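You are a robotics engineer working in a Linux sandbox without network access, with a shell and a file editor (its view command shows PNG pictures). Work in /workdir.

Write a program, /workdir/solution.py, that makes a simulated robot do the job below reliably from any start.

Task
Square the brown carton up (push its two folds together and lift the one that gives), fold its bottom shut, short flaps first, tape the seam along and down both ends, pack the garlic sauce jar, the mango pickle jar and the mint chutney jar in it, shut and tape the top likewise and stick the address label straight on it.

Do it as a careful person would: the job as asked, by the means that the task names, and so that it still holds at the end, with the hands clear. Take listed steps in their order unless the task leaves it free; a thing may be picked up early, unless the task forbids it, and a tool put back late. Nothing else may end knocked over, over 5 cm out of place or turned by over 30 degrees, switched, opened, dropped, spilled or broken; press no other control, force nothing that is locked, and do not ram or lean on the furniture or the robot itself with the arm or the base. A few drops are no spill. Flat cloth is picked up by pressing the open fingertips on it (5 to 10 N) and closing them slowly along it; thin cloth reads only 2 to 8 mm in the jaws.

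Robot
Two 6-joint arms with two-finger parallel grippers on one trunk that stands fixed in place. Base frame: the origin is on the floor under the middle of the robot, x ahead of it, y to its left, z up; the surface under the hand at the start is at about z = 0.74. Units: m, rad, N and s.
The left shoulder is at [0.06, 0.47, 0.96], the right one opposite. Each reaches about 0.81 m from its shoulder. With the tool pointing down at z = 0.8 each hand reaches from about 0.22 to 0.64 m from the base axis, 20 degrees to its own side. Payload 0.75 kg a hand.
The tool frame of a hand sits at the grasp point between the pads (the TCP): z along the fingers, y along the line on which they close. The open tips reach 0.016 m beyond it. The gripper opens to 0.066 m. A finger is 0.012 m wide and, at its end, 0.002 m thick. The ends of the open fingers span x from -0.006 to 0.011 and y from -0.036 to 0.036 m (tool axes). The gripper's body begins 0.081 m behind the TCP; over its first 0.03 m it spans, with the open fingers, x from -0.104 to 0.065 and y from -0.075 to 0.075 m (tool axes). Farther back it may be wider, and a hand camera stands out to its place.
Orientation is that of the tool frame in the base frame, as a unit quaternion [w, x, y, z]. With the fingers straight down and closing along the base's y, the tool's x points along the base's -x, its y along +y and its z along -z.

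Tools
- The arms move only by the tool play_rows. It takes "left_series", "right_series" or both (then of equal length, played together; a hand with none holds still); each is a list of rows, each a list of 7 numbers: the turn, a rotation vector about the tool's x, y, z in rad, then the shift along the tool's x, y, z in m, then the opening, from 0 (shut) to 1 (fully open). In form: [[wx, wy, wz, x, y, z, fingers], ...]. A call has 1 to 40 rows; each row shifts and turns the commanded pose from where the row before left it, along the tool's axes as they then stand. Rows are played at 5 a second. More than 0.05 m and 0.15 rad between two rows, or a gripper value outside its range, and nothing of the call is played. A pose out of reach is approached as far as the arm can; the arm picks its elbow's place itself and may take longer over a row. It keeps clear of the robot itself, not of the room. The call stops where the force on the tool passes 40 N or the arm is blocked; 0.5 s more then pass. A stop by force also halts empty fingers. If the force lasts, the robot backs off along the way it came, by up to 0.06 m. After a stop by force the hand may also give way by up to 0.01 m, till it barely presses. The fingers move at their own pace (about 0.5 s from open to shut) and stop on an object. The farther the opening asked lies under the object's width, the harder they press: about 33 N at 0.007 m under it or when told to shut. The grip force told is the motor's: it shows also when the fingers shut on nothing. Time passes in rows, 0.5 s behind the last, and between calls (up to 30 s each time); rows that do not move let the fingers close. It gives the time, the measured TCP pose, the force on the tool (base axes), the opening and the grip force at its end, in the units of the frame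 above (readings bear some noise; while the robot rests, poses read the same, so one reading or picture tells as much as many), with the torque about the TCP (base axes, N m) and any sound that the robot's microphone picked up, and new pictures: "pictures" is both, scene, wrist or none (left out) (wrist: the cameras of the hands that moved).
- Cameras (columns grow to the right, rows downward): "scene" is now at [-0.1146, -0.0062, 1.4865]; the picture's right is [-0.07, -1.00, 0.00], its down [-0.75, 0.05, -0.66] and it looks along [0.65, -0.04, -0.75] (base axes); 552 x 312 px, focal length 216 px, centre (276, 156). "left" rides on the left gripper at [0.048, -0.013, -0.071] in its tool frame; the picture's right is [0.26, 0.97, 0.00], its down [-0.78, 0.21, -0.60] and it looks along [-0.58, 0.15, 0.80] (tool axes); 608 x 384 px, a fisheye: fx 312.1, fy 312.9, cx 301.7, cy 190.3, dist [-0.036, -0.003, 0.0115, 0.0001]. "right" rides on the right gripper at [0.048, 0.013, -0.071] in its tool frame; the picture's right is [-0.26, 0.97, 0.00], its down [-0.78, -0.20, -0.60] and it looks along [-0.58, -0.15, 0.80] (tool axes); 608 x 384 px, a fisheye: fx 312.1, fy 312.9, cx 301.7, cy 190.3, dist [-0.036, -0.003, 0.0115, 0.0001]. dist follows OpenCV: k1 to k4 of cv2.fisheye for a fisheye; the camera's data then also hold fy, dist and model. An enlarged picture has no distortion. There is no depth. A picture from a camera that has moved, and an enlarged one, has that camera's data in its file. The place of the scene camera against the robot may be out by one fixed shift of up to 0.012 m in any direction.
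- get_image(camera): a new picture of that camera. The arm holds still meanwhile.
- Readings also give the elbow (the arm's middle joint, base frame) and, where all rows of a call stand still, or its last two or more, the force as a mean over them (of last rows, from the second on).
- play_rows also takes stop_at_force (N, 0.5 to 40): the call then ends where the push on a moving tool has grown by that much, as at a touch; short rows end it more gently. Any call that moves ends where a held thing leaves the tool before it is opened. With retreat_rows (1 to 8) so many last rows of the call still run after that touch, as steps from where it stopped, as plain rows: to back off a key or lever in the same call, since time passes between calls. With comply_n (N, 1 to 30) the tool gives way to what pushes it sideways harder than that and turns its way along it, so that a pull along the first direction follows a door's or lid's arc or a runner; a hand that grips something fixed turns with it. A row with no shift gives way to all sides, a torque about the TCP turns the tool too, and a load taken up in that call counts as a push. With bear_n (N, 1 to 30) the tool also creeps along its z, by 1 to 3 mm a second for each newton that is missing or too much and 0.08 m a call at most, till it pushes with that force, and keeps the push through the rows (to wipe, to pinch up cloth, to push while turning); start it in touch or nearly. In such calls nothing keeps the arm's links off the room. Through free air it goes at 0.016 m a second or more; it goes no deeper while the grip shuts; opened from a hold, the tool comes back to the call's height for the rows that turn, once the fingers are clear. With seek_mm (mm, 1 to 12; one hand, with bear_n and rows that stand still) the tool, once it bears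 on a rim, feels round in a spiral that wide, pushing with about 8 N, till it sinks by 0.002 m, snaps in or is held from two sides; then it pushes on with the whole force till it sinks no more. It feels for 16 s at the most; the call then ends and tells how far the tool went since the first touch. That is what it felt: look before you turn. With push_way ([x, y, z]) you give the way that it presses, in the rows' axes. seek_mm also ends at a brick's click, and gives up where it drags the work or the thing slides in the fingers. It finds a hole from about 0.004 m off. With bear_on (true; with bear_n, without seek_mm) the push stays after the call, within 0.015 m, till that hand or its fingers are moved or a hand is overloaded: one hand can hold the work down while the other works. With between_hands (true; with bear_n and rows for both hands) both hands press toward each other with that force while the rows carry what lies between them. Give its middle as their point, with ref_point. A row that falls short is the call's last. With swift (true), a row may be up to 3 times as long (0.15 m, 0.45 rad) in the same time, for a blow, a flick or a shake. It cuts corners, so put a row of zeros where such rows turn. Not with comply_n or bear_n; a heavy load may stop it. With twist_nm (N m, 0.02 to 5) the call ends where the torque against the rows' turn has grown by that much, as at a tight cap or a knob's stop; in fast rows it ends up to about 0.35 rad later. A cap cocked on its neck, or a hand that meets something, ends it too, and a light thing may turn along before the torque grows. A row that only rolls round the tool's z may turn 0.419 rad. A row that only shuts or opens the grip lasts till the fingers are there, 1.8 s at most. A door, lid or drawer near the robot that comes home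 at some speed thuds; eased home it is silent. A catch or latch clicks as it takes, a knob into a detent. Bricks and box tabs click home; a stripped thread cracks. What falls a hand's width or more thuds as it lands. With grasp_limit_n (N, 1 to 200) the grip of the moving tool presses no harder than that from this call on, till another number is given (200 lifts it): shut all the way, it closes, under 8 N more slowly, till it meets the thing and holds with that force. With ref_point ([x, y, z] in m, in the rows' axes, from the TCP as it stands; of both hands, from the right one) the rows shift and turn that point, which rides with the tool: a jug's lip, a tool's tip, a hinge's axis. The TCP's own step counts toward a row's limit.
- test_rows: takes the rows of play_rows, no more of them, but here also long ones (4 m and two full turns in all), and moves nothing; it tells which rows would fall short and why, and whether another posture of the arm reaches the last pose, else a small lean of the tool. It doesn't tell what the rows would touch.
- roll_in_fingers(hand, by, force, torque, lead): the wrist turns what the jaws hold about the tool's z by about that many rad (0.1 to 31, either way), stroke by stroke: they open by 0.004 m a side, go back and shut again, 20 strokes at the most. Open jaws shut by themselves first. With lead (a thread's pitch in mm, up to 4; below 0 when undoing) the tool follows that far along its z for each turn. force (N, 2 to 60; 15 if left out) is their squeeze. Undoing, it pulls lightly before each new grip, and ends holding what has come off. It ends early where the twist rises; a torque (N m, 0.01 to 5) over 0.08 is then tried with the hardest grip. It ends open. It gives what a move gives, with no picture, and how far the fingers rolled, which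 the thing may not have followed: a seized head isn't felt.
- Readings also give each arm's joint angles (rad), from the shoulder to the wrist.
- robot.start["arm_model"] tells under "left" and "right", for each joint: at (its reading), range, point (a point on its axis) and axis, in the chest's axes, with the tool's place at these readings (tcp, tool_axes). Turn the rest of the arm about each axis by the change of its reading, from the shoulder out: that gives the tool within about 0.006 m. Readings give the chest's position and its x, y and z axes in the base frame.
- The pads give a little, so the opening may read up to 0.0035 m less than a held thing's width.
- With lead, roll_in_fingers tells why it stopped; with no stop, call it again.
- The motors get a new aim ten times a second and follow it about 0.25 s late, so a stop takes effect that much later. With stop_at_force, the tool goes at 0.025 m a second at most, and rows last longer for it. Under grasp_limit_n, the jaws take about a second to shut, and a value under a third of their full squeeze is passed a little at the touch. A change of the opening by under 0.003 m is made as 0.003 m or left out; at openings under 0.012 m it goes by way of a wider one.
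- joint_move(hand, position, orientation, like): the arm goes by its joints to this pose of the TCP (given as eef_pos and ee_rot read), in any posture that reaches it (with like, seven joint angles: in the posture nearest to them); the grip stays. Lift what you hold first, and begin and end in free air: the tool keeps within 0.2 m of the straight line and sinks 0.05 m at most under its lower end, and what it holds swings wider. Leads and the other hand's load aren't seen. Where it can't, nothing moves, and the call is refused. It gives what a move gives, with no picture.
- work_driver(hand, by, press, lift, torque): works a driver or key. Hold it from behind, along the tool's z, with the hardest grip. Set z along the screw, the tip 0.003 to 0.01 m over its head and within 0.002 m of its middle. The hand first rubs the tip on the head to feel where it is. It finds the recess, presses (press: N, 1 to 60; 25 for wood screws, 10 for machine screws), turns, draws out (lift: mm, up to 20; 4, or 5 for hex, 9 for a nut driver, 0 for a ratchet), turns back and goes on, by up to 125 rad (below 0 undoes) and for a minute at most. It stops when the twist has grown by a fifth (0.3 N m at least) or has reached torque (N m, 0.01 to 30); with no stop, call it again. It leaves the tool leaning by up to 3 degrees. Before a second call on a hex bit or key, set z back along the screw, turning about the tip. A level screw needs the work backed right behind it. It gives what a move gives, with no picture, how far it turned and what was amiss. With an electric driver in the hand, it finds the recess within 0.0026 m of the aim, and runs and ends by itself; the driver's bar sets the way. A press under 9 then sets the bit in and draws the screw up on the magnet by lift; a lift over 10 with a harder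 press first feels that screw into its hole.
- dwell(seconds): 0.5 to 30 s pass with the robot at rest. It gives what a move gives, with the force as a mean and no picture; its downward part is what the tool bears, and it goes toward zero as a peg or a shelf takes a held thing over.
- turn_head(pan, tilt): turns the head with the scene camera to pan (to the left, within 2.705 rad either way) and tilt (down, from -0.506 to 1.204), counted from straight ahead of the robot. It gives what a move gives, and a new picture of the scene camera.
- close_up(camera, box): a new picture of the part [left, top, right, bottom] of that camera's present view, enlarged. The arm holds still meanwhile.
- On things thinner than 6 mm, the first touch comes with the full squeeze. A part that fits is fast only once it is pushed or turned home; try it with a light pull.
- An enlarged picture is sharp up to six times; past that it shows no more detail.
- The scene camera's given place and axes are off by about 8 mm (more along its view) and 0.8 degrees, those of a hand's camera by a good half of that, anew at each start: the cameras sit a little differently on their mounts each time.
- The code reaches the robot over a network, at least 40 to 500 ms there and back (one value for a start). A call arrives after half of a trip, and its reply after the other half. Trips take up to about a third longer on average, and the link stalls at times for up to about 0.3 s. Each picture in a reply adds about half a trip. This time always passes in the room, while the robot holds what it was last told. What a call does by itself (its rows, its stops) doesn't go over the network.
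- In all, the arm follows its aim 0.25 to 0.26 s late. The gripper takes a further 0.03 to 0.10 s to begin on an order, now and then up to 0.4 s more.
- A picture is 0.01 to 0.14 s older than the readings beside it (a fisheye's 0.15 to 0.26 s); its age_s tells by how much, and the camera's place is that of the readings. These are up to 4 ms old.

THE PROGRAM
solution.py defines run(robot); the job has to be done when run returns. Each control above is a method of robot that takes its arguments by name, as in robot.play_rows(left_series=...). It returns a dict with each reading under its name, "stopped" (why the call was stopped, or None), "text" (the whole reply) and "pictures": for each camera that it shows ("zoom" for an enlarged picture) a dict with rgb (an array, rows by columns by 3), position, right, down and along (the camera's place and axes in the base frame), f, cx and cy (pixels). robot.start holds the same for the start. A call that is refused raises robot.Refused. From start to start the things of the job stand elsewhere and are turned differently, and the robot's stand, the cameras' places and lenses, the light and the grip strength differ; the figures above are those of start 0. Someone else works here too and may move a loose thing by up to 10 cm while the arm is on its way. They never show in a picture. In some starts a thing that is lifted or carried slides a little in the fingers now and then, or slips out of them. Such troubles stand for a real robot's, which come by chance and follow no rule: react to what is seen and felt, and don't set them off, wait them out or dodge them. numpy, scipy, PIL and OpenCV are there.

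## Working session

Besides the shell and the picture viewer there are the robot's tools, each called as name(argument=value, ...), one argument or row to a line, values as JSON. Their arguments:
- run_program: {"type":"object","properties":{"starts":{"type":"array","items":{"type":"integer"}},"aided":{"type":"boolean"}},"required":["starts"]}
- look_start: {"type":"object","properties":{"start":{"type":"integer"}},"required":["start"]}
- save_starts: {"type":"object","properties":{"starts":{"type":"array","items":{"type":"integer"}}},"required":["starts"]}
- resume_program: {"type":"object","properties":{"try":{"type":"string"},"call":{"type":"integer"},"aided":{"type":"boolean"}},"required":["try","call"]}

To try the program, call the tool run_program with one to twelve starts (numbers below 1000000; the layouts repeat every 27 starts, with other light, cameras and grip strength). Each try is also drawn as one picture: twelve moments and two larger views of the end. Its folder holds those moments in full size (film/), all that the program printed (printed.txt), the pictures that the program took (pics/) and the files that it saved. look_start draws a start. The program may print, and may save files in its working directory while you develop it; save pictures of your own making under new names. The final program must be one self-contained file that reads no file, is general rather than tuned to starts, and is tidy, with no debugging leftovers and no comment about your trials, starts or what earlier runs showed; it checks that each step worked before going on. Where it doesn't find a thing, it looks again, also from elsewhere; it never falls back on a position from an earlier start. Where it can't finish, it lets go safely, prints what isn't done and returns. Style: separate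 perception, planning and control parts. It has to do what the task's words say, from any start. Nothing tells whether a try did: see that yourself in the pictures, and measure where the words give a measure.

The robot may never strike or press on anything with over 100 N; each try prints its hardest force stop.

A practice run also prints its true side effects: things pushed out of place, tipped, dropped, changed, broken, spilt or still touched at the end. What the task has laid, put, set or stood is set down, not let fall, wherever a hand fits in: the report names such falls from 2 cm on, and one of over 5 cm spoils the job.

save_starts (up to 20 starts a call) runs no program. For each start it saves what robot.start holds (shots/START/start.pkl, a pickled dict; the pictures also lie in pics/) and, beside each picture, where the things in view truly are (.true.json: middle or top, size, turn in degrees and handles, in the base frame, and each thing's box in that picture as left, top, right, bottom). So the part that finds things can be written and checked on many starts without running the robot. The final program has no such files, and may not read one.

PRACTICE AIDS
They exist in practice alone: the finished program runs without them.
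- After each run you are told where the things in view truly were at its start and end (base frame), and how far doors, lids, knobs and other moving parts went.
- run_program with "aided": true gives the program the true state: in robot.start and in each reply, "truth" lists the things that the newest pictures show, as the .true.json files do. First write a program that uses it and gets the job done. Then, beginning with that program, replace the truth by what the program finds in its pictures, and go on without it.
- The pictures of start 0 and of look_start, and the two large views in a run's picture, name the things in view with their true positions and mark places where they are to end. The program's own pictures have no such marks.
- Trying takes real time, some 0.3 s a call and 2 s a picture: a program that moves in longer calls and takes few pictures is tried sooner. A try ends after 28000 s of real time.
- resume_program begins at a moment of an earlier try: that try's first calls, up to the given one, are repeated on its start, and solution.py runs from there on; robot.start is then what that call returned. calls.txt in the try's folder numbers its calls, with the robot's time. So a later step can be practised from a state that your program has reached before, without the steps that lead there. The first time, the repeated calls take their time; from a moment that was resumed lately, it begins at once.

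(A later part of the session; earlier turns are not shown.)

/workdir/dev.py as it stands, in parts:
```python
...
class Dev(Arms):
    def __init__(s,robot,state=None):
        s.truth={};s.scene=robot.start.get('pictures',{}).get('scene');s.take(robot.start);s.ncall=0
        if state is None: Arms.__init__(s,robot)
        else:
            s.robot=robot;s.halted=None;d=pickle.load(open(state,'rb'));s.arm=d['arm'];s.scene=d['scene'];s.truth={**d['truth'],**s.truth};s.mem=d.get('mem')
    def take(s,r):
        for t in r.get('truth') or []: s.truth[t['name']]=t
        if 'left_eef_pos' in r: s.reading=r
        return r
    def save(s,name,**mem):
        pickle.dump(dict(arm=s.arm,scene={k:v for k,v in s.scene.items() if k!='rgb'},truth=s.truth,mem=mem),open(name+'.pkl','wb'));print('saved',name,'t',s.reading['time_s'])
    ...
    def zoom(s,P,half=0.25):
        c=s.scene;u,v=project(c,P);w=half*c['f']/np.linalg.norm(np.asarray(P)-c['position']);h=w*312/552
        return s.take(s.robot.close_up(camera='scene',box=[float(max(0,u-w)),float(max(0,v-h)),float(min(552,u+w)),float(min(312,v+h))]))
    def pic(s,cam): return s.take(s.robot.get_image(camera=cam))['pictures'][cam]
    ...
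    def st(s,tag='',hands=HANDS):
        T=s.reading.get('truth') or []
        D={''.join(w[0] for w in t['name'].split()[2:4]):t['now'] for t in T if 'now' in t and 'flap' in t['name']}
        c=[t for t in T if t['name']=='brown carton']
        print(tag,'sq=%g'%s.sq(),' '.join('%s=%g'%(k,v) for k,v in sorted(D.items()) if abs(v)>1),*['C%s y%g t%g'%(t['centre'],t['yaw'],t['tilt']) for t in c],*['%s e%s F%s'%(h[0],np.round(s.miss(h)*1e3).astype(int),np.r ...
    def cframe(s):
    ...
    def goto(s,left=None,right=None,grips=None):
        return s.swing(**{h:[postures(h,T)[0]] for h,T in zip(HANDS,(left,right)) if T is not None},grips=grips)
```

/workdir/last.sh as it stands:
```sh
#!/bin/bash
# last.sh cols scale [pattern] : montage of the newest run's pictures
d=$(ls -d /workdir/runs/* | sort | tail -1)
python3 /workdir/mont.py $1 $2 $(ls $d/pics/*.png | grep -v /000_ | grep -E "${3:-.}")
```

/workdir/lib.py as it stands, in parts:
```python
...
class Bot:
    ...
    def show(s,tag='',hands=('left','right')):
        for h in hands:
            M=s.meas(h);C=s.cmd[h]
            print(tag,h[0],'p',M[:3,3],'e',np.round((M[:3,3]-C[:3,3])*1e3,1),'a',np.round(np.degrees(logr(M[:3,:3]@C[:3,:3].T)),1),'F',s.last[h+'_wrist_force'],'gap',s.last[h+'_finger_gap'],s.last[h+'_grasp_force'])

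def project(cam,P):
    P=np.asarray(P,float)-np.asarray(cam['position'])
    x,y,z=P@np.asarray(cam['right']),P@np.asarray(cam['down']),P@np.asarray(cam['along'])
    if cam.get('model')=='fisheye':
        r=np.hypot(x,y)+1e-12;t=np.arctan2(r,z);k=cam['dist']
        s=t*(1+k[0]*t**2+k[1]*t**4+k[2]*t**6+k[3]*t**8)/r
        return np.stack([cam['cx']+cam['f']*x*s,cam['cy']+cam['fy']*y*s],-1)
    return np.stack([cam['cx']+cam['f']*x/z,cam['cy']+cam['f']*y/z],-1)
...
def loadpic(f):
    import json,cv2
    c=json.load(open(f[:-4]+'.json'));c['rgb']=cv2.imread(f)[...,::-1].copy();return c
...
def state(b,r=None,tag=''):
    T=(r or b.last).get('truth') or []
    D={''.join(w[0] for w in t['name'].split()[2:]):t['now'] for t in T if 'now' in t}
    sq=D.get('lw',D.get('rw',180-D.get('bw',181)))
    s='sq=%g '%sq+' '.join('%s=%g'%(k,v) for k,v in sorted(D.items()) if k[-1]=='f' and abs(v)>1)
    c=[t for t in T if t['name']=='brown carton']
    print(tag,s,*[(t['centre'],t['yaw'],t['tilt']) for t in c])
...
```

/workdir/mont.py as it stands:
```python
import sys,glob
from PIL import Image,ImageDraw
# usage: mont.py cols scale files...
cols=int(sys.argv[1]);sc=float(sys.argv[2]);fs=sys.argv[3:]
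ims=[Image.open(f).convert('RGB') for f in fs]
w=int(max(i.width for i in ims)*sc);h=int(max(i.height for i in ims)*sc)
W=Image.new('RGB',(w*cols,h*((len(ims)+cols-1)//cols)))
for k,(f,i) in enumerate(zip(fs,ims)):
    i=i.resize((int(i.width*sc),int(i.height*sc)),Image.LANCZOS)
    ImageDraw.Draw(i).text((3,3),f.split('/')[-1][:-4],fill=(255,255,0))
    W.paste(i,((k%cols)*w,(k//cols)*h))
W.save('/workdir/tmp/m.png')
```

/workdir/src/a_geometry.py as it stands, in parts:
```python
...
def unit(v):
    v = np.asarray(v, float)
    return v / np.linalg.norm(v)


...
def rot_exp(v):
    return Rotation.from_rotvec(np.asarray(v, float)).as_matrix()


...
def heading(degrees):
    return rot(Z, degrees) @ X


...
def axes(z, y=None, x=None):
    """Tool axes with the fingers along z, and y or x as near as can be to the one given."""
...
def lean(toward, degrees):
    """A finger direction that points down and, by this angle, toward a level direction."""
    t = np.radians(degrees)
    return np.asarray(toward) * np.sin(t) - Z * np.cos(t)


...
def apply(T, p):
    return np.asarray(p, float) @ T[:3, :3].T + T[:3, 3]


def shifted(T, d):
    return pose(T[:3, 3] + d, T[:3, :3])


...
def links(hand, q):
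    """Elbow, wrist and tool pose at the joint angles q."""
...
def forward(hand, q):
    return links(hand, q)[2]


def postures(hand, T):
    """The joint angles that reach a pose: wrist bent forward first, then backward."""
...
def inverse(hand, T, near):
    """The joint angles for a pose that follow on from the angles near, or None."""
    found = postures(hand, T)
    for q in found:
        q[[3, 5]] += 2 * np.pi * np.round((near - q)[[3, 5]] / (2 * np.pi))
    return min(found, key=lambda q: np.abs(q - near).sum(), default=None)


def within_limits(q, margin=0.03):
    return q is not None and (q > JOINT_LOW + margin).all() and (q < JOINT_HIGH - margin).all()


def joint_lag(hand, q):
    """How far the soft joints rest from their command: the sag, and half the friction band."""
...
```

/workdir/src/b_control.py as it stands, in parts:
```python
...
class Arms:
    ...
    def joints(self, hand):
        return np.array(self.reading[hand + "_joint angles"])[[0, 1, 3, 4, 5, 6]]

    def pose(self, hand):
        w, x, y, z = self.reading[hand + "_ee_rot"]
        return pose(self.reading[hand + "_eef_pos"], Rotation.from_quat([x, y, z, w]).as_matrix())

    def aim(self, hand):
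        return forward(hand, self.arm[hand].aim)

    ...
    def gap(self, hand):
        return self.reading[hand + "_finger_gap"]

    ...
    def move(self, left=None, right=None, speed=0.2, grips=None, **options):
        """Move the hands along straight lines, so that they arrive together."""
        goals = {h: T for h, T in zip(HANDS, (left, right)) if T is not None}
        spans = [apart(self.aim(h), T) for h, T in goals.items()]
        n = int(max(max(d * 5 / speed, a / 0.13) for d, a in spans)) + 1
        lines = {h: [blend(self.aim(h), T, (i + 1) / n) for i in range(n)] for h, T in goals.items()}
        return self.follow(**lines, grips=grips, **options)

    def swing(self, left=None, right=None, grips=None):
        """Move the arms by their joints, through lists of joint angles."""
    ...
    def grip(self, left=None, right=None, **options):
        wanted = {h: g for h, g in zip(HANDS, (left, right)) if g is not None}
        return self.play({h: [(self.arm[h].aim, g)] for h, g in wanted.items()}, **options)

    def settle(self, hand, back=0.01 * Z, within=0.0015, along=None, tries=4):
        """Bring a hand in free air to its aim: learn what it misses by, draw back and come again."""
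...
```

View /workdir/tmp/m.png

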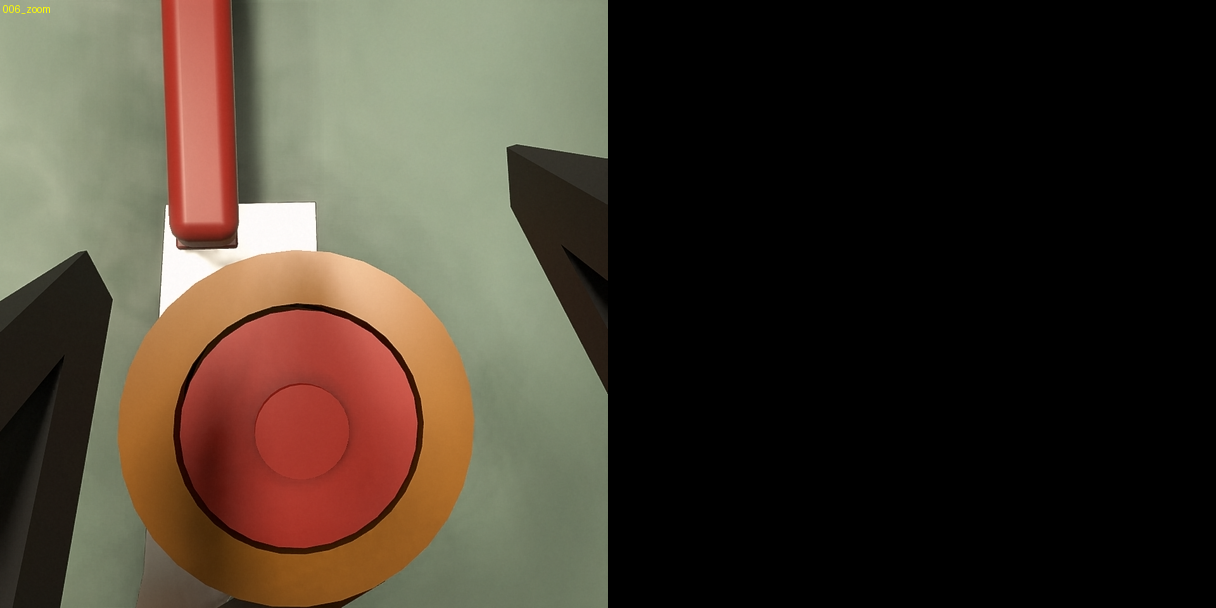

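```bash
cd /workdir
cat >> dev.py <<'E'
def campose(h,pos,tgt,near=None):
    m=1 if h=='right' else -1
    Rt=np.column_stack([unit([-0.26*m,0.97,0]),unit([-0.78,-0.2*m,-0.6]),unit([-0.58,-0.15*m,0.8])])
    al=unit(np.asarray(tgt)-pos);best=None
    for k in range(0,360,10):
        dn=rot(al,k)@unit(np.cross(al,[0.3,0.9,0.1]));Rw=np.column_stack([np.cross(dn,al),dn,al])
        U,_,V=np.linalg.svd(Rw@Rt.T);T=put([0.048,0.013*m,-0.071],pos,U@V)
        for q in postures(h,T)[:1]:
            if within_limits(q,0.1):
                c=T[2,2]+0.1*abs(q[5])+0.1*abs(q[3])
                if best is None or c<best[0]:best=(c,T)
    return best and best[1]
E
cat > solution.py <<'E'
import sys
sys.path.insert(0,'/workdir')
from dev import *
def run(robot):
    b=Dev(robot)
    c=np.array([0.477,-0.486,0.769]);g=heading(16);l=np.cross(Z,g)
    for pos,tgt,w in ((c+0.2*Z+0.09*g,c+0.11*g,130),(c+0.17*Z+0.11*g+0.03*l,c+0.14*g,80),(c+0.13*Z+0.10*g+0.13*l,c+0.12*g,110),(c+0.14*Z-0.07*g+0.14*l,c-0.07*g,150),(c+0.13*Z+0.09*g-0.13*l,c+0.12*g,110),(c+0.2*Z-0.09*g,c-0.08*g,150)):
        T=campose('right',pos,tgt)
        if T is None:print('no');continue
        b.goto(right=shifted(T,0.04*Z),grips={'right':1});b.move(right=T)
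        cam=b.pic('right');u,v=project(cam,tgt)
        robot.close_up(camera='right',box=[max(0,u-w),max(0,v-w*384/608),min(608,u+w),min(384,v+w*384/608)])
    print(b.truth['red tape gun'])
E
```

```text
(no output)
```

run_program(
  starts=[0],
  aided=true,
)

```text
start 0: the program crashed; ended at 2 s after 2 calls; force stops 0; side effects: none; picture: runs/026_start0/film.png
truly, at the start (base frame, m): brown carton middle [0.442, -0.068, 0.742], turned -69.0 degrees; garlic sauce jar middle [0.42, 0.348, 0.782], turned -90.0 degrees; brown carton inside top [0.401, -0.085, 0.813], turned -69.0 degrees; mango pickle jar middle [0.42, 0.268, 0.782], turned -90.0 degrees; mint chutney jar middle [0.42, 0.188, 0.782], turned -90.0 degrees; address label middle [0.56, 0.224, 0.815], turned -101.0 degrees; brown carton left bottom flap middle [0.353, -0.066, 0.748], turned to 0.0 degrees (shut 90.0, open 0.0); brown carton front bottom flap middle [0.362, -0.1, 0.742], turned to 0.0 degrees (shut 90.0, open 0.0); brown carton left wall middle [0.429, -0.036, 0.748], turned to 2.0 degrees (shut 90.0, open 0.0); brown carton left top flap middle [0.506, -0.006, 0.748], turned to 0.0 degrees (shut 90.0, open 0.0); brown carton front top flap middle [0.523, -0.037, 0.742], turned to 0.0 degrees (shut 90.0, open 0.0); brown carton back bottom flap middle [0.413, -0.23, 0.751], turned to 0.0 degrees (shut 90.0, open 0.0); brown carton back wall middle [0.493, -0.199, 0.751], turned to 178.0 degrees (shut 90.0, open 0.0); preserves board middle [0.42, 0.268, 0.744], turned -90.0 degrees; brown carton back top flap middle [0.574, -0.167, 0.751], turned to 0.0 degrees (shut 90.0, open 0.0); label feeder middle [0.592, 0.217, 0.777], turned -101.0 degrees
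truly, at the end (base frame, m): brown carton middle [0.442, -0.068, 0.742], turned -69.0 degrees; garlic sauce jar middle [0.42, 0.348, 0.782], turned -90.0 degrees; brown carton inside top [0.401, -0.085, 0.813], turned -69.0 degrees; mango pickle jar middle [0.42, 0.268, 0.782], turned -90.0 degrees; mint chutney jar middle [0.42, 0.188, 0.782], turned -90.0 degrees; address label middle [0.56, 0.224, 0.815], turned -101.0 degrees; brown carton left bottom flap middle [0.353, -0.066, 0.748], turned to 0.0 degrees (shut 90.0, open 0.0); brown carton front bottom flap middle [0.362, -0.1, 0.742], turned to 0.0 degrees (shut 90.0, open 0.0); brown carton left wall middle [0.429, -0.036, 0.748], turned to 2.0 degrees (shut 90.0, open 0.0); brown carton left top flap middle [0.506, -0.006, 0.748], turned to 0.0 degrees (shut 90.0, open 0.0); brown carton front top flap middle [0.523, -0.037, 0.742], turned to 0.0 degrees (shut 90.0, open 0.0); brown carton back bottom flap middle [0.413, -0.23, 0.751], turned to 0.0 degrees (shut 90.0, open 0.0); brown carton back wall middle [0.493, -0.199, 0.751], turned to 178.0 degrees (shut 90.0, open 0.0); preserves board middle [0.42, 0.268, 0.744], turned -90.0 degrees; brown carton back top flap middle [0.574, -0.167, 0.751], turned to 0.0 degrees (shut 90.0, open 0.0); label feeder middle [0.592, 0.217, 0.777], turned -101.0 degrees
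truly, parts that move: brown carton left bottom flap turns from 90 (shut) to 0 (open) degrees: 0 at the start, 0 to 0 on the way, 0 at the end; brown carton front bottom flap turns from 90 (shut) to 0 (open) degrees: 0 at the start, 0 to 0 on the way, 0 at the end; brown carton left wall turns from 90 (shut) to 0 (open) degrees: 2 at the start, 2 to 2 on the way, 2 at the end; brown carton left top flap turns from 90 (shut) to 0 (open) degrees: 0 at the start, 0 to 0 on the way, 0 at the end; brown carton front top flap turns from 90 (shut) to 0 (open) degrees: 0 at the start, 0 to 0 on the way, 0 at the end; brown carton back bottom flap turns from 90 (shut) to 0 (open) degrees: 0 at the start, 0 to 0 on the way, 0 at the end; brown carton back wall turns from 90 (shut) to 0 (open) degrees: 178 at the start, 178 to 178 on the way, 178 at the end; brown carton back top flap turns from 90 (shut) to 0 (open) degrees: 0 at the start, 0 to 0 on the way, 0 at the end
Traceback (most recent call last):
  File "solution.py", line 10, in run
    b.goto(right=shifted(T,0.04*Z),grips={'right':1});b.move(right=T)
    ~~~~~~^^^^^^^^^^^^^^^^^^^^^^^^^^^^^^^^^^^^^^^^^^^
  File "/workdir/dev.py", line 39, in goto
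    return s.swing(**{h:[postures(h,T)[0]] for h,T in zip(HANDS,(left,right)) if T is not None},grips=grips)
                         ~~~~~~~~~~~~~^^^
IndexError: list index out of range
```

```bash
cd /workdir; ./last.sh 3 0.75 'zoom'
```

```text
Traceback (most recent call last):
  File "/workdir/mont.py", line 6, in <module>
    w=int(max(i.width for i in ims)*sc);h=int(max(i.height for i in ims)*sc)
          ~~~^^^^^^^^^^^^^^^^^^^^^^
ValueError: max() iterable argument is empty
```

View /workdir/tmp/m.png

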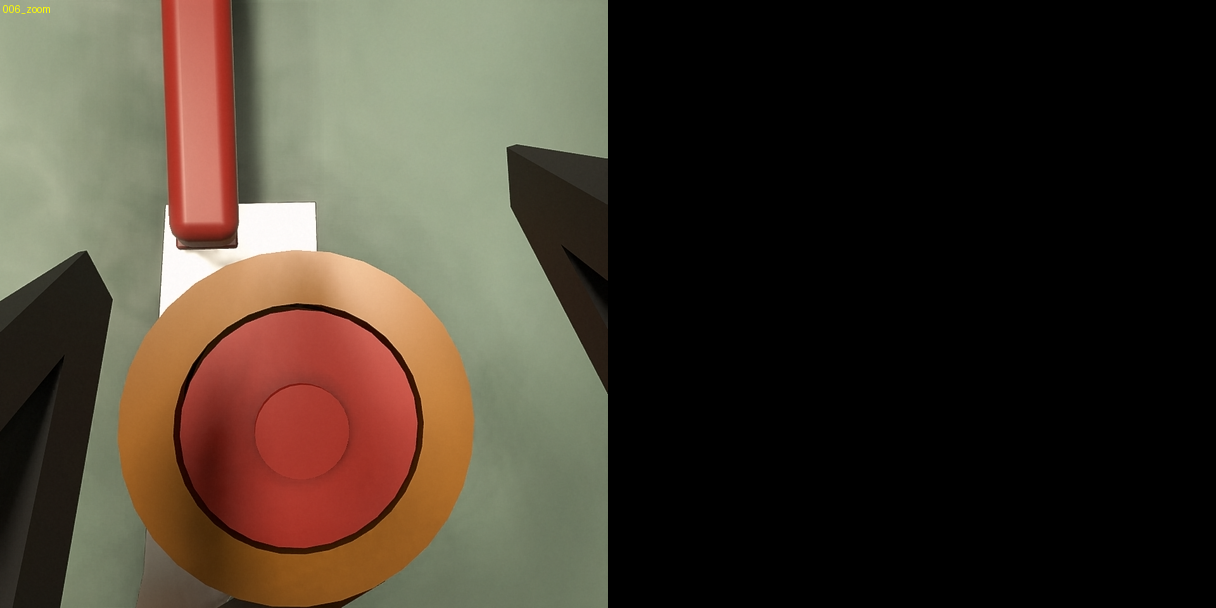

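```bash
cd /workdir; cat > fake.py <<'E'
"""Kinematic dry run of solution.py: python3 fake.py START [state.pkl]"""
import sys,pickle,json,runpy,os
sys.path.insert(0,'/workdir')
from dev import *
class Fake:
    class Refused(Exception):pass
    def __init__(s,n,state=None):
        s.start=pickle.load(open(f'/workdir/shots/{n}/start.pkl','rb'));s.t=0;s.calls=0
        th={}
        for c in('left','right','scene'):
            for t in json.load(open(f'/workdir/shots/{n}/pics/000_{c}.true.json'))['things']:th[t['name']]=t
        s.truth=list(th.values());s.start['truth']=s.truth
        s.q={h:np.array(s.start[h+'_joint angles'])[[0,1,3,4,5,6]] for h in HANDS};s.g={h:1 for h in HANDS}
        s.T={h:forward(h,s.q[h]) for h in HANDS};s.way={h:np.zeros(6) for h in HANDS};s.m=dict(s.q)
        if state:
            d=pickle.load(open(state,'rb'));s.truth=list(d['truth'].values())
            for h in HANDS:
                a=d['arm'][h];s.T[h]=a.command;s.q[h]=inverse(h,a.command,a.aim);s.g[h]=a.opening;s.m[h]=a.aim.copy()
            s.start={**s.start,**s.reply()}
    def reply(s,**k):
        r=dict(time_s=round(s.t,1),stopped=None,text='',pictures={},truth=s.truth);s.calls+=1
        for h in HANDS:
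            T=forward(h,s.m[h]);x,y,z,w=Rotation.from_matrix(T[:3,:3]).as_quat()
            r.update({h+'_eef_pos':list(T[:3,3]),h+'_ee_rot':[w,x,y,z],h+'_wrist_force':[0,0,0],h+'_torque':[0,0,0],h+'_finger_gap':s.g[h]*JAW,h+'_grasp_force':0,h+'_joint angles':list(np.insert(s.m[h],2,0))})
        r.update(k);return r
    def play_rows(s,left_series=None,right_series=None,**k):
        for h,rows in zip(HANDS,(left_series,right_series)):
            for r in rows or []:
                assert len(rows)<=40 and np.linalg.norm(r[:3])<=0.15 and np.linalg.norm(r[3:6])<=0.05 and 0<=r[6]<=1,r
                s.T[h]=s.T[h]@pose(r[3:6],rot_exp(r[:3]));q=inverse(h,s.T[h],s.q[h])
                assert within_limits(q,0),(h,q)
                if np.abs(q-s.q[h]).max()>0.6:print('JUMP',h,s.q[h],q)
                s.q[h]=q;s.g[h]=r[6];sag,band=joint_lag(h,q);s.m[h]=np.clip(s.m[h],q+sag-band,q+sag+band)
        s.t+=0.2*len(left_series or right_series)+0.7
        return s.reply()
    def joint_move(s,hand,position,orientation,like=None):
        w,x,y,z=orientation;s.T[hand]=pose(position,Rotation.from_quat([x,y,z,w]).as_matrix());s.q[hand]=inverse(hand,s.T[hand],np.array(like)[[0,1,3,4,5,6]]);s.t+=0.9;return s.reply()
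    def dwell(s,seconds):s.t+=seconds;return s.reply()
    def get_image(s,camera):
        c=dict(s.start['pictures'][camera])
        if camera!='scene':
            T0=forward(camera,np.array(pickle.load(open('/workdir/shots/0/start.pkl','rb'))[camera+'_joint angles'])[[0,1,3,4,5,6]]);c=dict(pickle.load(open('/workdir/shots/0/start.pkl','rb'))['pictures'][camera]);D=forward(camera,s.m[camera])@np.linalg.inv(T0)
            c['position']=apply(D,c['position'])
            for k in('right','down','along'):c[k]=D[:3,:3]@c[k]
        return dict(pictures={camera:c},text='')
    def close_up(s,camera,box):
        assert box[0]<box[2] and box[1]<box[3],box
        return dict(pictures={'zoom':s.get_image(camera)['pictures'][camera]},text='')
    def turn_head(s,pan,tilt):return s.reply(pictures={'scene':s.start['pictures']['scene']})
if __name__=='__main__':
    f=Fake(int(sys.argv[1]),sys.argv[2] if len(sys.argv)>2 else None);os.chdir('/workdir/tmp')
    runpy.run_path('/workdir/solution.py')['run'](f);print('dry run ok: t=%.0f calls=%d'%(f.t,f.calls))
E
sed -i 's/b.goto(right=shifted(T,0.04\*Z),grips={.right.:1});b.move(right=T)/b.goto(right=T,grips={"right":1})/' solution.py; python3 fake.py 0 2>&1 | tail -5
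```

```text
    ~~~~~~~~~~~~~~~~~~~~~~~~~~~~~~~~~~~~~~~~~~~~~^^^
  File "/workdir/solution.py", line 13, in run
    print(b.truth['red tape gun'])
          ~~~~~~~^^^^^^^^^^^^^^^^
KeyError: 'red tape gun'
```

run_program(
  starts=[0],
  aided=true,
)

```text
start 0: the program ran to its end; ended at 21 s after 20 calls; force stops 0; side effects: none; picture: runs/027_start0/film.png
truly, at the start (base frame, m): brown carton middle [0.442, -0.068, 0.742], turned -69.0 degrees; garlic sauce jar middle [0.42, 0.348, 0.782], turned -90.0 degrees; brown carton inside top [0.401, -0.085, 0.813], turned -69.0 degrees; mango pickle jar middle [0.42, 0.268, 0.782], turned -90.0 degrees; mint chutney jar middle [0.42, 0.188, 0.782], turned -90.0 degrees; address label middle [0.56, 0.224, 0.815], turned -101.0 degrees; brown carton left bottom flap middle [0.353, -0.066, 0.748], turned to 0.0 degrees (shut 90.0, open 0.0); brown carton front bottom flap middle [0.362, -0.1, 0.742], turned to 0.0 degrees (shut 90.0, open 0.0); brown carton left wall middle [0.429, -0.036, 0.748], turned to 2.0 degrees (shut 90.0, open 0.0); brown carton left top flap middle [0.506, -0.006, 0.748], turned to 0.0 degrees (shut 90.0, open 0.0); brown carton front top flap middle [0.523, -0.037, 0.742], turned to 0.0 degrees (shut 90.0, open 0.0); brown carton back bottom flap middle [0.413, -0.23, 0.751], turned to 0.0 degrees (shut 90.0, open 0.0); brown carton back wall middle [0.493, -0.199, 0.751], turned to 178.0 degrees (shut 90.0, open 0.0); preserves board middle [0.42, 0.268, 0.744], turned -90.0 degrees; brown carton back top flap middle [0.574, -0.167, 0.751], turned to 0.0 degrees (shut 90.0, open 0.0); label feeder middle [0.592, 0.217, 0.777], turned -101.0 degrees
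truly, at the end (base frame, m): brown carton middle [0.442, -0.068, 0.742], turned -69.0 degrees; garlic sauce jar middle [0.42, 0.348, 0.782], turned -90.0 degrees; brown carton inside top [0.401, -0.085, 0.813], turned -69.0 degrees; mango pickle jar middle [0.42, 0.268, 0.782], turned -90.0 degrees; mint chutney jar middle [0.42, 0.188, 0.782], turned -90.0 degrees; address label middle [0.56, 0.224, 0.815], turned -101.0 degrees; red tape gun middle [0.477, -0.486, 0.769], turned 16.0 degrees; brown carton back bottom flap middle [0.413, -0.23, 0.751], turned to 0.0 degrees (shut 90.0, open 0.0); preserves board middle [0.42, 0.268, 0.744], turned -90.0 degrees; brown carton right wall middle [0.506, -0.232, 0.744], turned to 2.0 degrees (shut 90.0, open 0.0); brown carton back wall middle [0.493, -0.199, 0.751], turned to 178.0 degrees (shut 90.0, open 0.0); label feeder middle [0.592, 0.217, 0.777], turned -101.0 degrees; brown carton right top flap middle [0.583, -0.201, 0.744], turned to -0.0 degrees (shut 90.0, open 0.0); red napkin middle [0.628, 0.426, 0.755], its own corners [[0.659, 0.46, 0.741], [0.709, 0.41, 0.741], [0.672, 0.348, 0.741], [0.536, 0.502, 0.741]], 32% lying open; brown carton back top flap middle [0.574, -0.167, 0.751], turned to 0.0 degrees (shut 90.0, open 0.0); brown carton front bottom flap middle [0.362, -0.1, 0.742], turned to 0.0 degrees (shut 90.0, open 0.0)
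truly, parts that move: brown carton left bottom flap turns from 90 (shut) to 0 (open) degrees: 0 at the start, 0 to 0 on the way, 0 at the end; brown carton front bottom flap turns from 90 (shut) to 0 (open) degrees: 0 at the start, 0 to 0 on the way, 0 at the end; brown carton left wall turns from 90 (shut) to 0 (open) degrees: 2 at the start, 2 to 2 on the way, 2 at the end; brown carton left top flap turns from 90 (shut) to 0 (open) degrees: 0 at the start, 0 to 0 on the way, 0 at the end; brown carton front top flap turns from 90 (shut) to 0 (open) degrees: 0 at the start, 0 to 0 on the way, 0 at the end; brown carton back bottom flap turns from 90 (shut) to 0 (open) degrees: 0 at the start, 0 to 0 on the way, 0 at the end; brown carton back wall turns from 90 (shut) to 0 (open) degrees: 178 at the start, 178 to 178 on the way, 178 at the end; brown carton back top flap turns from 90 (shut) to 0 (open) degrees: 0 at the start, 0 to 0 on the way, 0 at the end
{'name': 'red tape gun', 'centre': [0.477, -0.486, 0.769], 'size': [0.307, 0.125, 0.058], 'yaw': 16.0, 'tilt': 0, 'foot_top_z': [0.74, 0.798], 'handles': [[0.392, -0.528, 0.769]]}
```

```bash
cd /workdir; ./last.sh 3 0.75 'zoom'
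```

```text
(no output)
```

View /workdir/tmp/m.png

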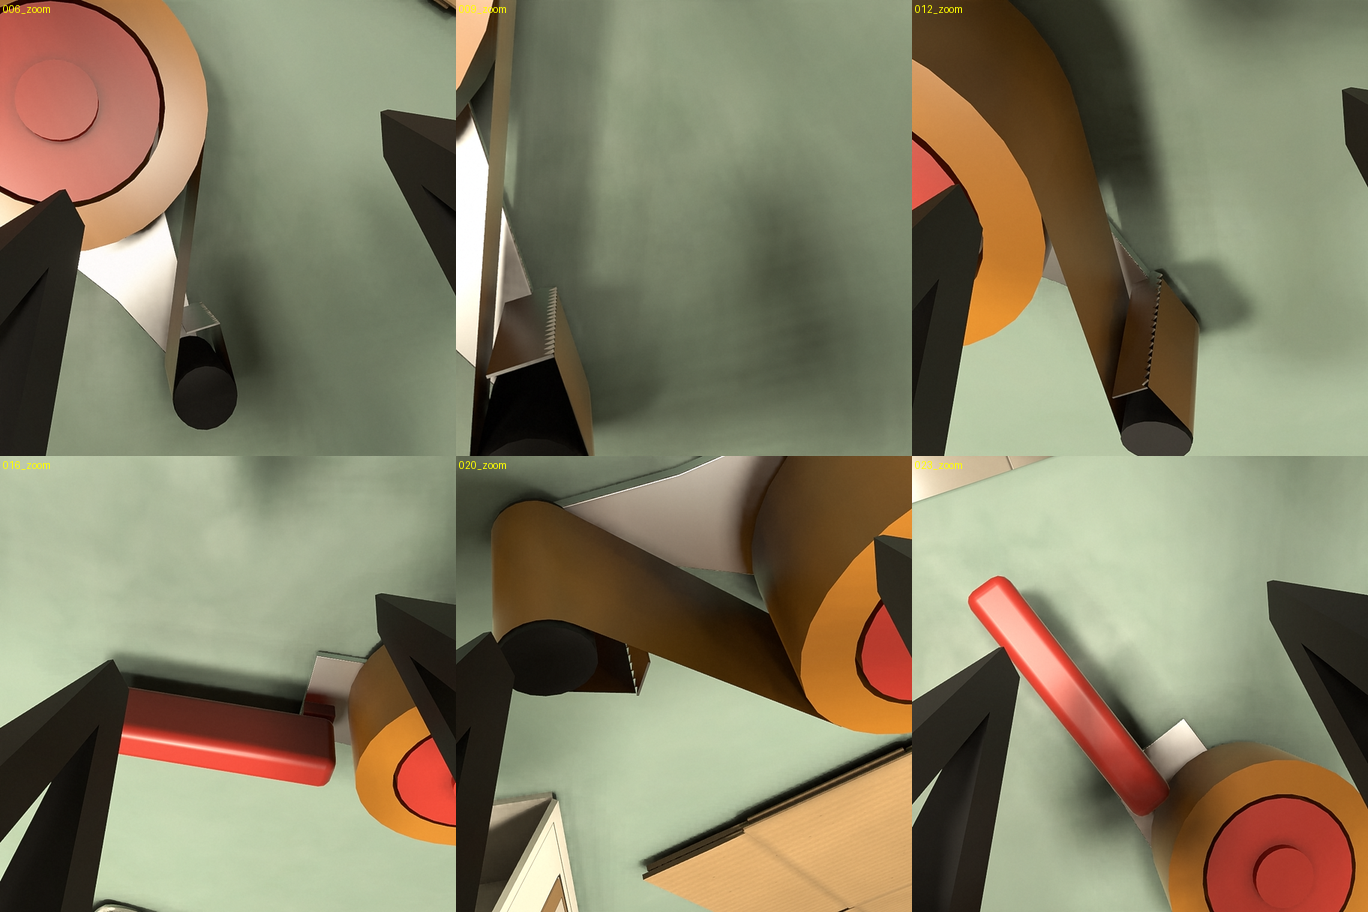

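```bash
cd /workdir; ls runs/027_start0/pics | grep png | tr '\n' ' '; cat > tmp/gp.py <<'E'
import sys;sys.path.insert(0,'/workdir')
from lib import *
import cv2
c=np.array([0.477,-0.486,0]);g=np.array([np.cos(np.radians(16)),np.sin(np.radians(16)),0]);l=np.cross(Z,g)
out=[]
for f,z in(('runs/027_start0/pics/005_right.png',0.796),('runs/027_start0/pics/022_right.png',0.785),('runs/027_start0/pics/005_right.png',0.742)):
    cam=loadpic(f);res=0.0004
    G,L=np.meshgrid(np.arange(-0.18,0.18,res),np.arange(0.08,-0.08,-res))
    P=c+G[...,None]*g+L[...,None]*l+Z*z
    uv=project(cam,P).astype(np.float32)-0.5
    im=cv2.remap(cam['rgb'],uv[...,0],uv[...,1],cv2.INTER_CUBIC)
    for x in np.arange(-0.16,0.17,0.02):
        k=int(round((x+0.18)/res));im[::4,k]=255;cv2.putText(im,'%d'%round(x*1e3),(k+2,10),0,0.35,(255,255,0))
    for y in np.arange(-0.06,0.07,0.02):
        k=int(round((0.08-y)/res));im[k,::4]=255;cv2.putText(im,'%d'%round(y*1e3),(2,k-2),0,0.35,(255,255,0))
    out.append(im)
cv2.imwrite('tmp/m.png',np.vstack(out)[...,::-1])
E
python3 tmp/gp.py
```

```text
000_left.png 000_right.png 000_scene.png 005_right.png 006_zoom.png 008_right.png 009_zoom.png 011_right.png 012_zoom.png 015_right.png 016_zoom.png 019_right.png 020_zoom.png 022_right.png 023_zoom.png 
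```

View /workdir/tmp/m.png

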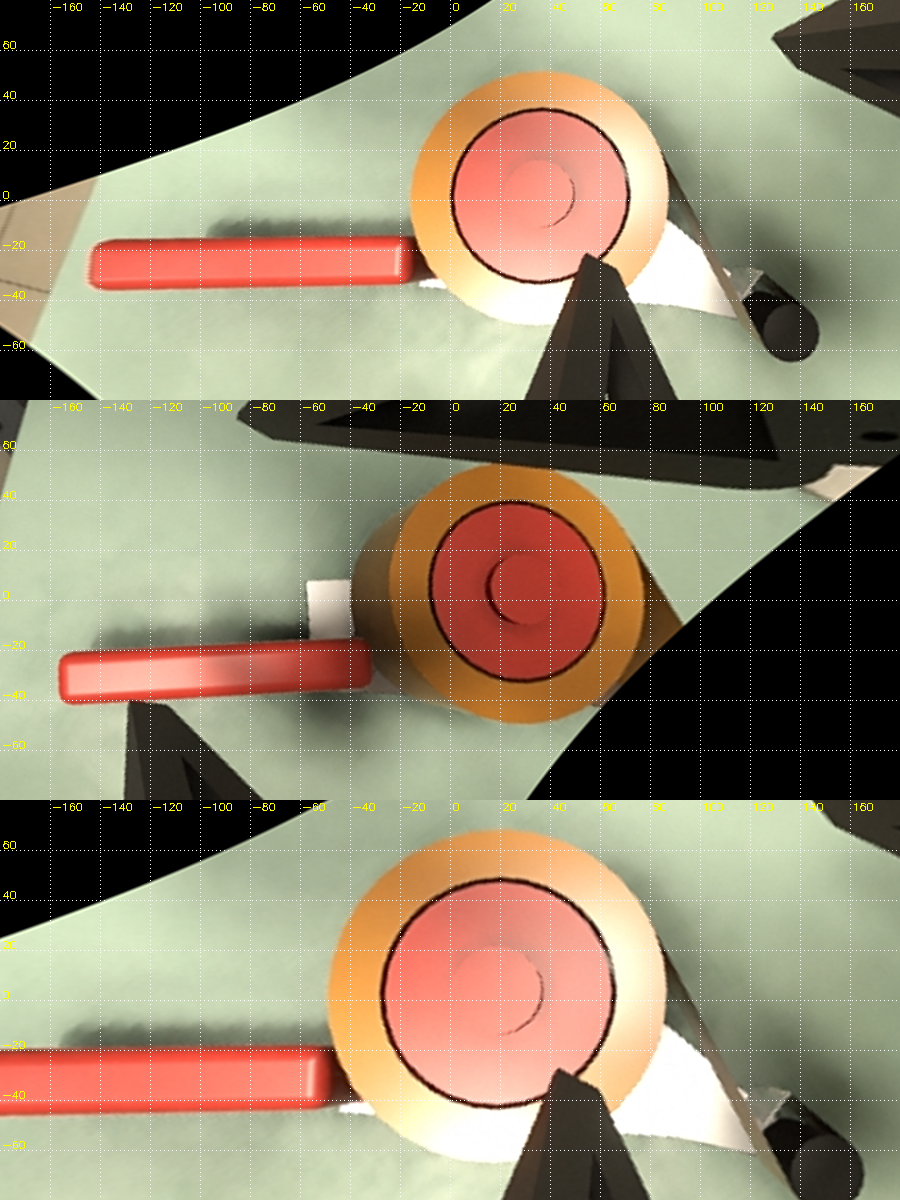

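```bash
cd /workdir
cat > solution.py <<'E'
import sys
sys.path.insert(0,'/workdir')
from dev import *
ROLLER=np.array([0.1415,-0.0505,0])
def run(robot):
    b=Dev(robot)
    c=np.array([0.477,-0.486,0.767]);g=heading(16);l=np.cross(Z,g)
    G0=pose(c,np.column_stack([g,l,Z]))
    H=pose([-0.048,-0.017,-0.005],axes(lean(X,30),y=Y))
    b.goto(right=shifted(G0@H,0.12*Z),grips={'right':0.75})
    b.move(right=shifted(G0@H,0.02*Z));b.settle('right');b.move(right=G0@H,speed=0.05);b.st('at',['right']);b.pic('right')
    b.grip(right=0);print('gap',b.gap('right'),b.reading['right_grasp_force'])
    b.move(right=shifted(G0@H,0.12*Z),speed=0.1);b.st('lifted',['right']);print(b.truth['red tape gun'],b.joints('right')-b.arm['right'].aim);b.pic('right')
    s=heading(120)
    def gun(p,psi):
        t=np.radians(psi);gg=-(np.cos(t)*s+np.sin(t)*Z);ll=-np.sin(t)*s+np.cos(t)*Z
        return put(ROLLER,p,np.column_stack([gg,ll,np.cross(gg,ll)]))@H
    P=np.array([0.51,-0.23,0.753+0.012])
    q=inverse('right',gun(P+0.12*Z,30),np.array([0.5,0,1.5,0,1,2]));print(q,postures('right',gun(P+0.12*Z,30)))
    b.swing(right=[q]);b.st('over',['right']);print(b.truth['red tape gun']);b.pic('right')
    b.move(right=gun(P+0.03*Z,50));b.settle('right');b.st('near',['right']);print(b.truth['red tape gun'],b.arm['right'].trim);b.zoom(P+0.08*Z,0.25);b.pic('right')
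    b.save('near',H=H,s=s,P=P)
E
python3 fake.py 0 2>&1 | tail -3; sed -i "s/print(b.truth\['red tape gun'\]/print(b.truth.get('red tape gun')/g" solution.py; python3 fake.py 0 2>&1 | tail -8
```

```text
    b.move(right=shifted(G0@H,0.12*Z),speed=0.1);b.st('lifted',['right']);print(b.truth['red tape gun'],b.joints('right')-b.arm['right'].aim);b.pic('right')
                                                                                ~~~~~~~^^^^^^^^^^^^^^^^
KeyError: 'red tape gun'
    return self.follow(**lines, grips=grips, **options)
           ~~~~~~~~~~~^^^^^^^^^^^^^^^^^^^^^^^^^^^^^^^^^
  File "/workdir/src/b_control.py", line 124, in follow
    qs = self.solve(h, poses) if poses is not None else [self.arm[h].aim]
         ~~~~~~~~~~^^^^^^^^^^
  File "/workdir/src/b_control.py", line 113, in solve
    raise Trouble(f"the {hand} hand cannot reach {T[:3, 3].round(3)}")
a_geometry.Trouble: the right hand cannot reach [ 0.449 -0.115  0.993]
```

```bash
cd /workdir; cat > tmp/reach.py <<'E'
import sys;sys.path.insert(0,'/workdir')
from dev import *
import itertools
ROLLER=np.array([0.1415,-0.0505,0])
def gun(p,s,psi):
    t=np.radians(psi);gg=-(np.cos(t)*s+np.sin(t)*Z);ll=-np.sin(t)*s+np.cos(t)*Z
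    return put(ROLLER,p,np.column_stack([gg,ll,np.cross(gg,ll)]))
PATH=[(-0.14,-0.04,90),(-0.12,-0.04,90),(-0.12,0.012,85),(-0.06,0.012,70),(0.02,0.012,50),(0.12,0.012,25),(0.12,-0.05,20),(0.125,-0.05,40)]
def score(h,H,c,sg,tops=(0.914,0.852)):
    s=heading(sg);worst=[]
    for br in(0,1):
        D=0;lim=9;sing=9;ok=True;low=9
        for top in tops:
            q=None
            for a,up,psi in PATH:
                T=gun(np.array([c[0],c[1],top+up])+a*s,s,psi)@H
                if q is None:
                    P=postures(h,T);q=P[br] if P else None
                else:q=inverse(h,T,q)
                if q is None:ok=False;break
                e,w,_=links(h,q);D=max(D,np.linalg.norm(w-SHOULDER[h]));lim=min(lim,(q-JOINT_LOW).min(),(JOINT_HIGH-q).min());sing=min(sing,abs(q[4]))
                for P in(w,T[:3,3]):
                    if P[0]<0.27:low=min(low,P[2])
            if not ok:break
        if ok:worst.append((min((0.58-D)*5,lim,sing-0.15,(low-0.92)*10),br,D,lim,sing,low))
    return max(worst) if worst else (-9,)
if __name__=='__main__':
  for h in HANDS:
    for beta,flip in itertools.product((0,25,50,130,180),(1,-1)):
        H=pose([-0.048,-0.017,-0.005],axes(lean(X,beta),y=flip*Y));res=[]
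        for sg in range(-180,180,20):
            best=max((score(h,H,(x,y),sg),x,y) for x in(0.38,0.44,0.5) for y in(-0.2,-0.1,0.0,0.08))
            if best[0][0]>0.05:res.append('%d:%.2f(b%d %.2f,%.2f)'%(sg,best[0][0],best[0][1],best[1],best[2]))
        print(h,beta,flip,' '.join(res))
E
time python3 tmp/reach.py
```

```text
left 0 1 
left 0 -1 20:0.21(b1 0.38,0.08) 40:0.37(b1 0.38,0.08) 60:0.49(b1 0.38,0.08) 80:0.10(b1 0.44,0.08)
left 25 1 60:0.10(b1 0.38,0.08)
left 25 -1 60:0.10(b1 0.38,0.08)
left 50 1 
left 50 -1 60:0.11(b0 0.38,0.08)
left 130 1 
left 130 -1 
left 180 1 
left 180 -1 
right 0 1 
right 0 -1 
right 25 1 120:0.07(b1 0.44,-0.20) 140:0.07(b1 0.50,-0.20)
right 25 -1 120:0.07(b1 0.44,-0.20) 140:0.07(b1 0.50,-0.20)
right 50 1 
right 50 -1 140:0.10(b0 0.50,-0.20)
right 130 1 -80:0.32(b0 0.38,-0.20) -60:0.45(b0 0.38,-0.20)
right 130 -1 
right 180 1 -80:0.50(b1 0.50,-0.20) -60:0.48(b1 0.38,-0.10) -40:0.40(b1 0.38,-0.20) -20:0.25(b1 0.38,-0.20)
right 180 -1 -20:0.16(b0 0.38,-0.20)
real	0m3.450s
user	0m3.587s
sys	0m0.052s
```

```bash
cd /workdir
cat >> dev.py <<'E'
def best_posture(h,poses):
    best=None
    for q0 in postures(h,poses[0]):
        q=q0;m=9
        for T in poses:
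            q=inverse(h,T,q)
            if q is None:m=-9;break
            m=min(m,(q-JOINT_LOW).min(),(JOINT_HIGH-q).min(),abs(q[4])-0.1)
        if best is None or m>best[0]:best=(m,q0)
    return best
ROLLER=np.array([0.1415,-0.0505,0])
def gunpose(p,s,psi):
    t=np.radians(psi);gg=-(np.cos(t)*s+np.sin(t)*Z);ll=-np.sin(t)*s+np.cos(t)*Z
    return put(ROLLER,p,np.column_stack([gg,ll,np.cross(gg,ll)]))
E
cat > solution.py <<'E'
import sys
sys.path.insert(0,'/workdir')
from dev import *
def run(robot):
    b=Dev(robot)
    c=np.array([0.477,-0.486,0.767]);g=heading(16);l=np.cross(Z,g)
    G0=pose(c,np.column_stack([g,l,Z]))
    H=pose([-0.048,-0.017,-0.005],axes(lean(X,25),y=Y))
    b.goto(right=shifted(G0@H,0.12*Z),grips={'right':0.75})
    b.move(right=shifted(G0@H,0.02*Z));b.settle('right');b.move(right=G0@H,speed=0.05);b.st('at',['right']);b.pic('right')
    b.grip(right=0);print('gap',b.gap('right'),b.reading['right_grasp_force'])
    b.move(right=shifted(G0@H,0.12*Z),speed=0.1);b.st('lifted',['right']);print(b.truth.get('red tape gun'),b.joints('right')-b.arm['right'].aim);b.pic('right')
    b.move(right=shifted(G0@H,0.3*Z-0.05*X))
    s=heading(125);P=np.array([0.51,-0.23,0.753+0.012])
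    gun=lambda p,psi:gunpose(p,s,psi)@H
    m,q=best_posture('right',[gun(P+0.12*Z,40),gun(P,50),gun(P+0.1*s,50),gun(P+0.1*s,90),gun(P+0.1*s,125)]);print(m,q,b.arm['right'].aim)
    for t in np.linspace(0,1,9):print(apply(forward('right',b.arm['right'].aim*(1-t)+q*t)@np.linalg.inv(H),ROLLER))
    b.swing(right=[q]);b.st('over',['right']);print(b.truth.get('red tape gun'));b.pic('right')
    b.move(right=gun(P+0.03*Z,50));b.settle('right');b.st('near',['right']);print(b.truth.get('red tape gun'),b.arm['right'].trim);b.zoom(P+0.08*Z,0.25);b.pic('right')
    b.save('near',H=H,s=s,P=P)
E
python3 fake.py 0 2>&1 | tail -18
```

```text
[ 0.5254 -0.3413  0.9199]
[ 0.498  -0.3205  0.8796]
[ 0.4812 -0.3124  0.8533]
[ 0.4808 -0.3049  0.8454]
[ 0.4945 -0.282   0.8569]
[ 0.51  -0.23   0.885]
over sq=2  C[0.442, -0.068, 0.742] y-69 t0 r e[0 0 0] F[0 0 0]
None
near sq=2  C[0.442, -0.068, 0.742] y-69 t0 r e[0 0 0] F[0 0 0]
None [0. 0. 0. 0. 0. 0.]
Traceback (most recent call last):
  File "/workdir/fake.py", line 52, in <module>
    runpy.run_path('/workdir/solution.py')['run'](f);print('dry run ok: t=%.0f calls=%d'%(f.t,f.calls))
    ~~~~~~~~~~~~~~~~~~~~~~~~~~~~~~~~~~~~~~~~~~~~~^^^
  File "/workdir/solution.py", line 20, in run
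    b.save('near',H=H,s=s,P=P)
    ~~~~~~^^^^^^^^^^^^^^^^^^^^
TypeError: Dev.save() got multiple values for argument 's'
```

```bash
cd /workdir; sed -i 's/def save(s,name,\*\*mem)/def save(s,name,\/,**mem)/' dev.py; python3 fake.py 0 2>&1 | tail -18 | head -6
```

```text
lifted sq=2  C[0.442, -0.068, 0.742] y-69 t0 r e[0 0 0] F[0 0 0]
None [-0.     -0.0003 -0.     -0.      0.0002 -0.    ]
-1.097406808007014 [ 0.9773  0.1399  2.0011 -1.8288  0.7056 -1.9286] [-0.2745 -0.3465  1.9824  0.2471  1.1399 -0.6158]
[ 0.5769 -0.4955  1.067 ]
[ 0.5723 -0.4338  1.0187]
[ 0.5533 -0.3799  0.9682]
```

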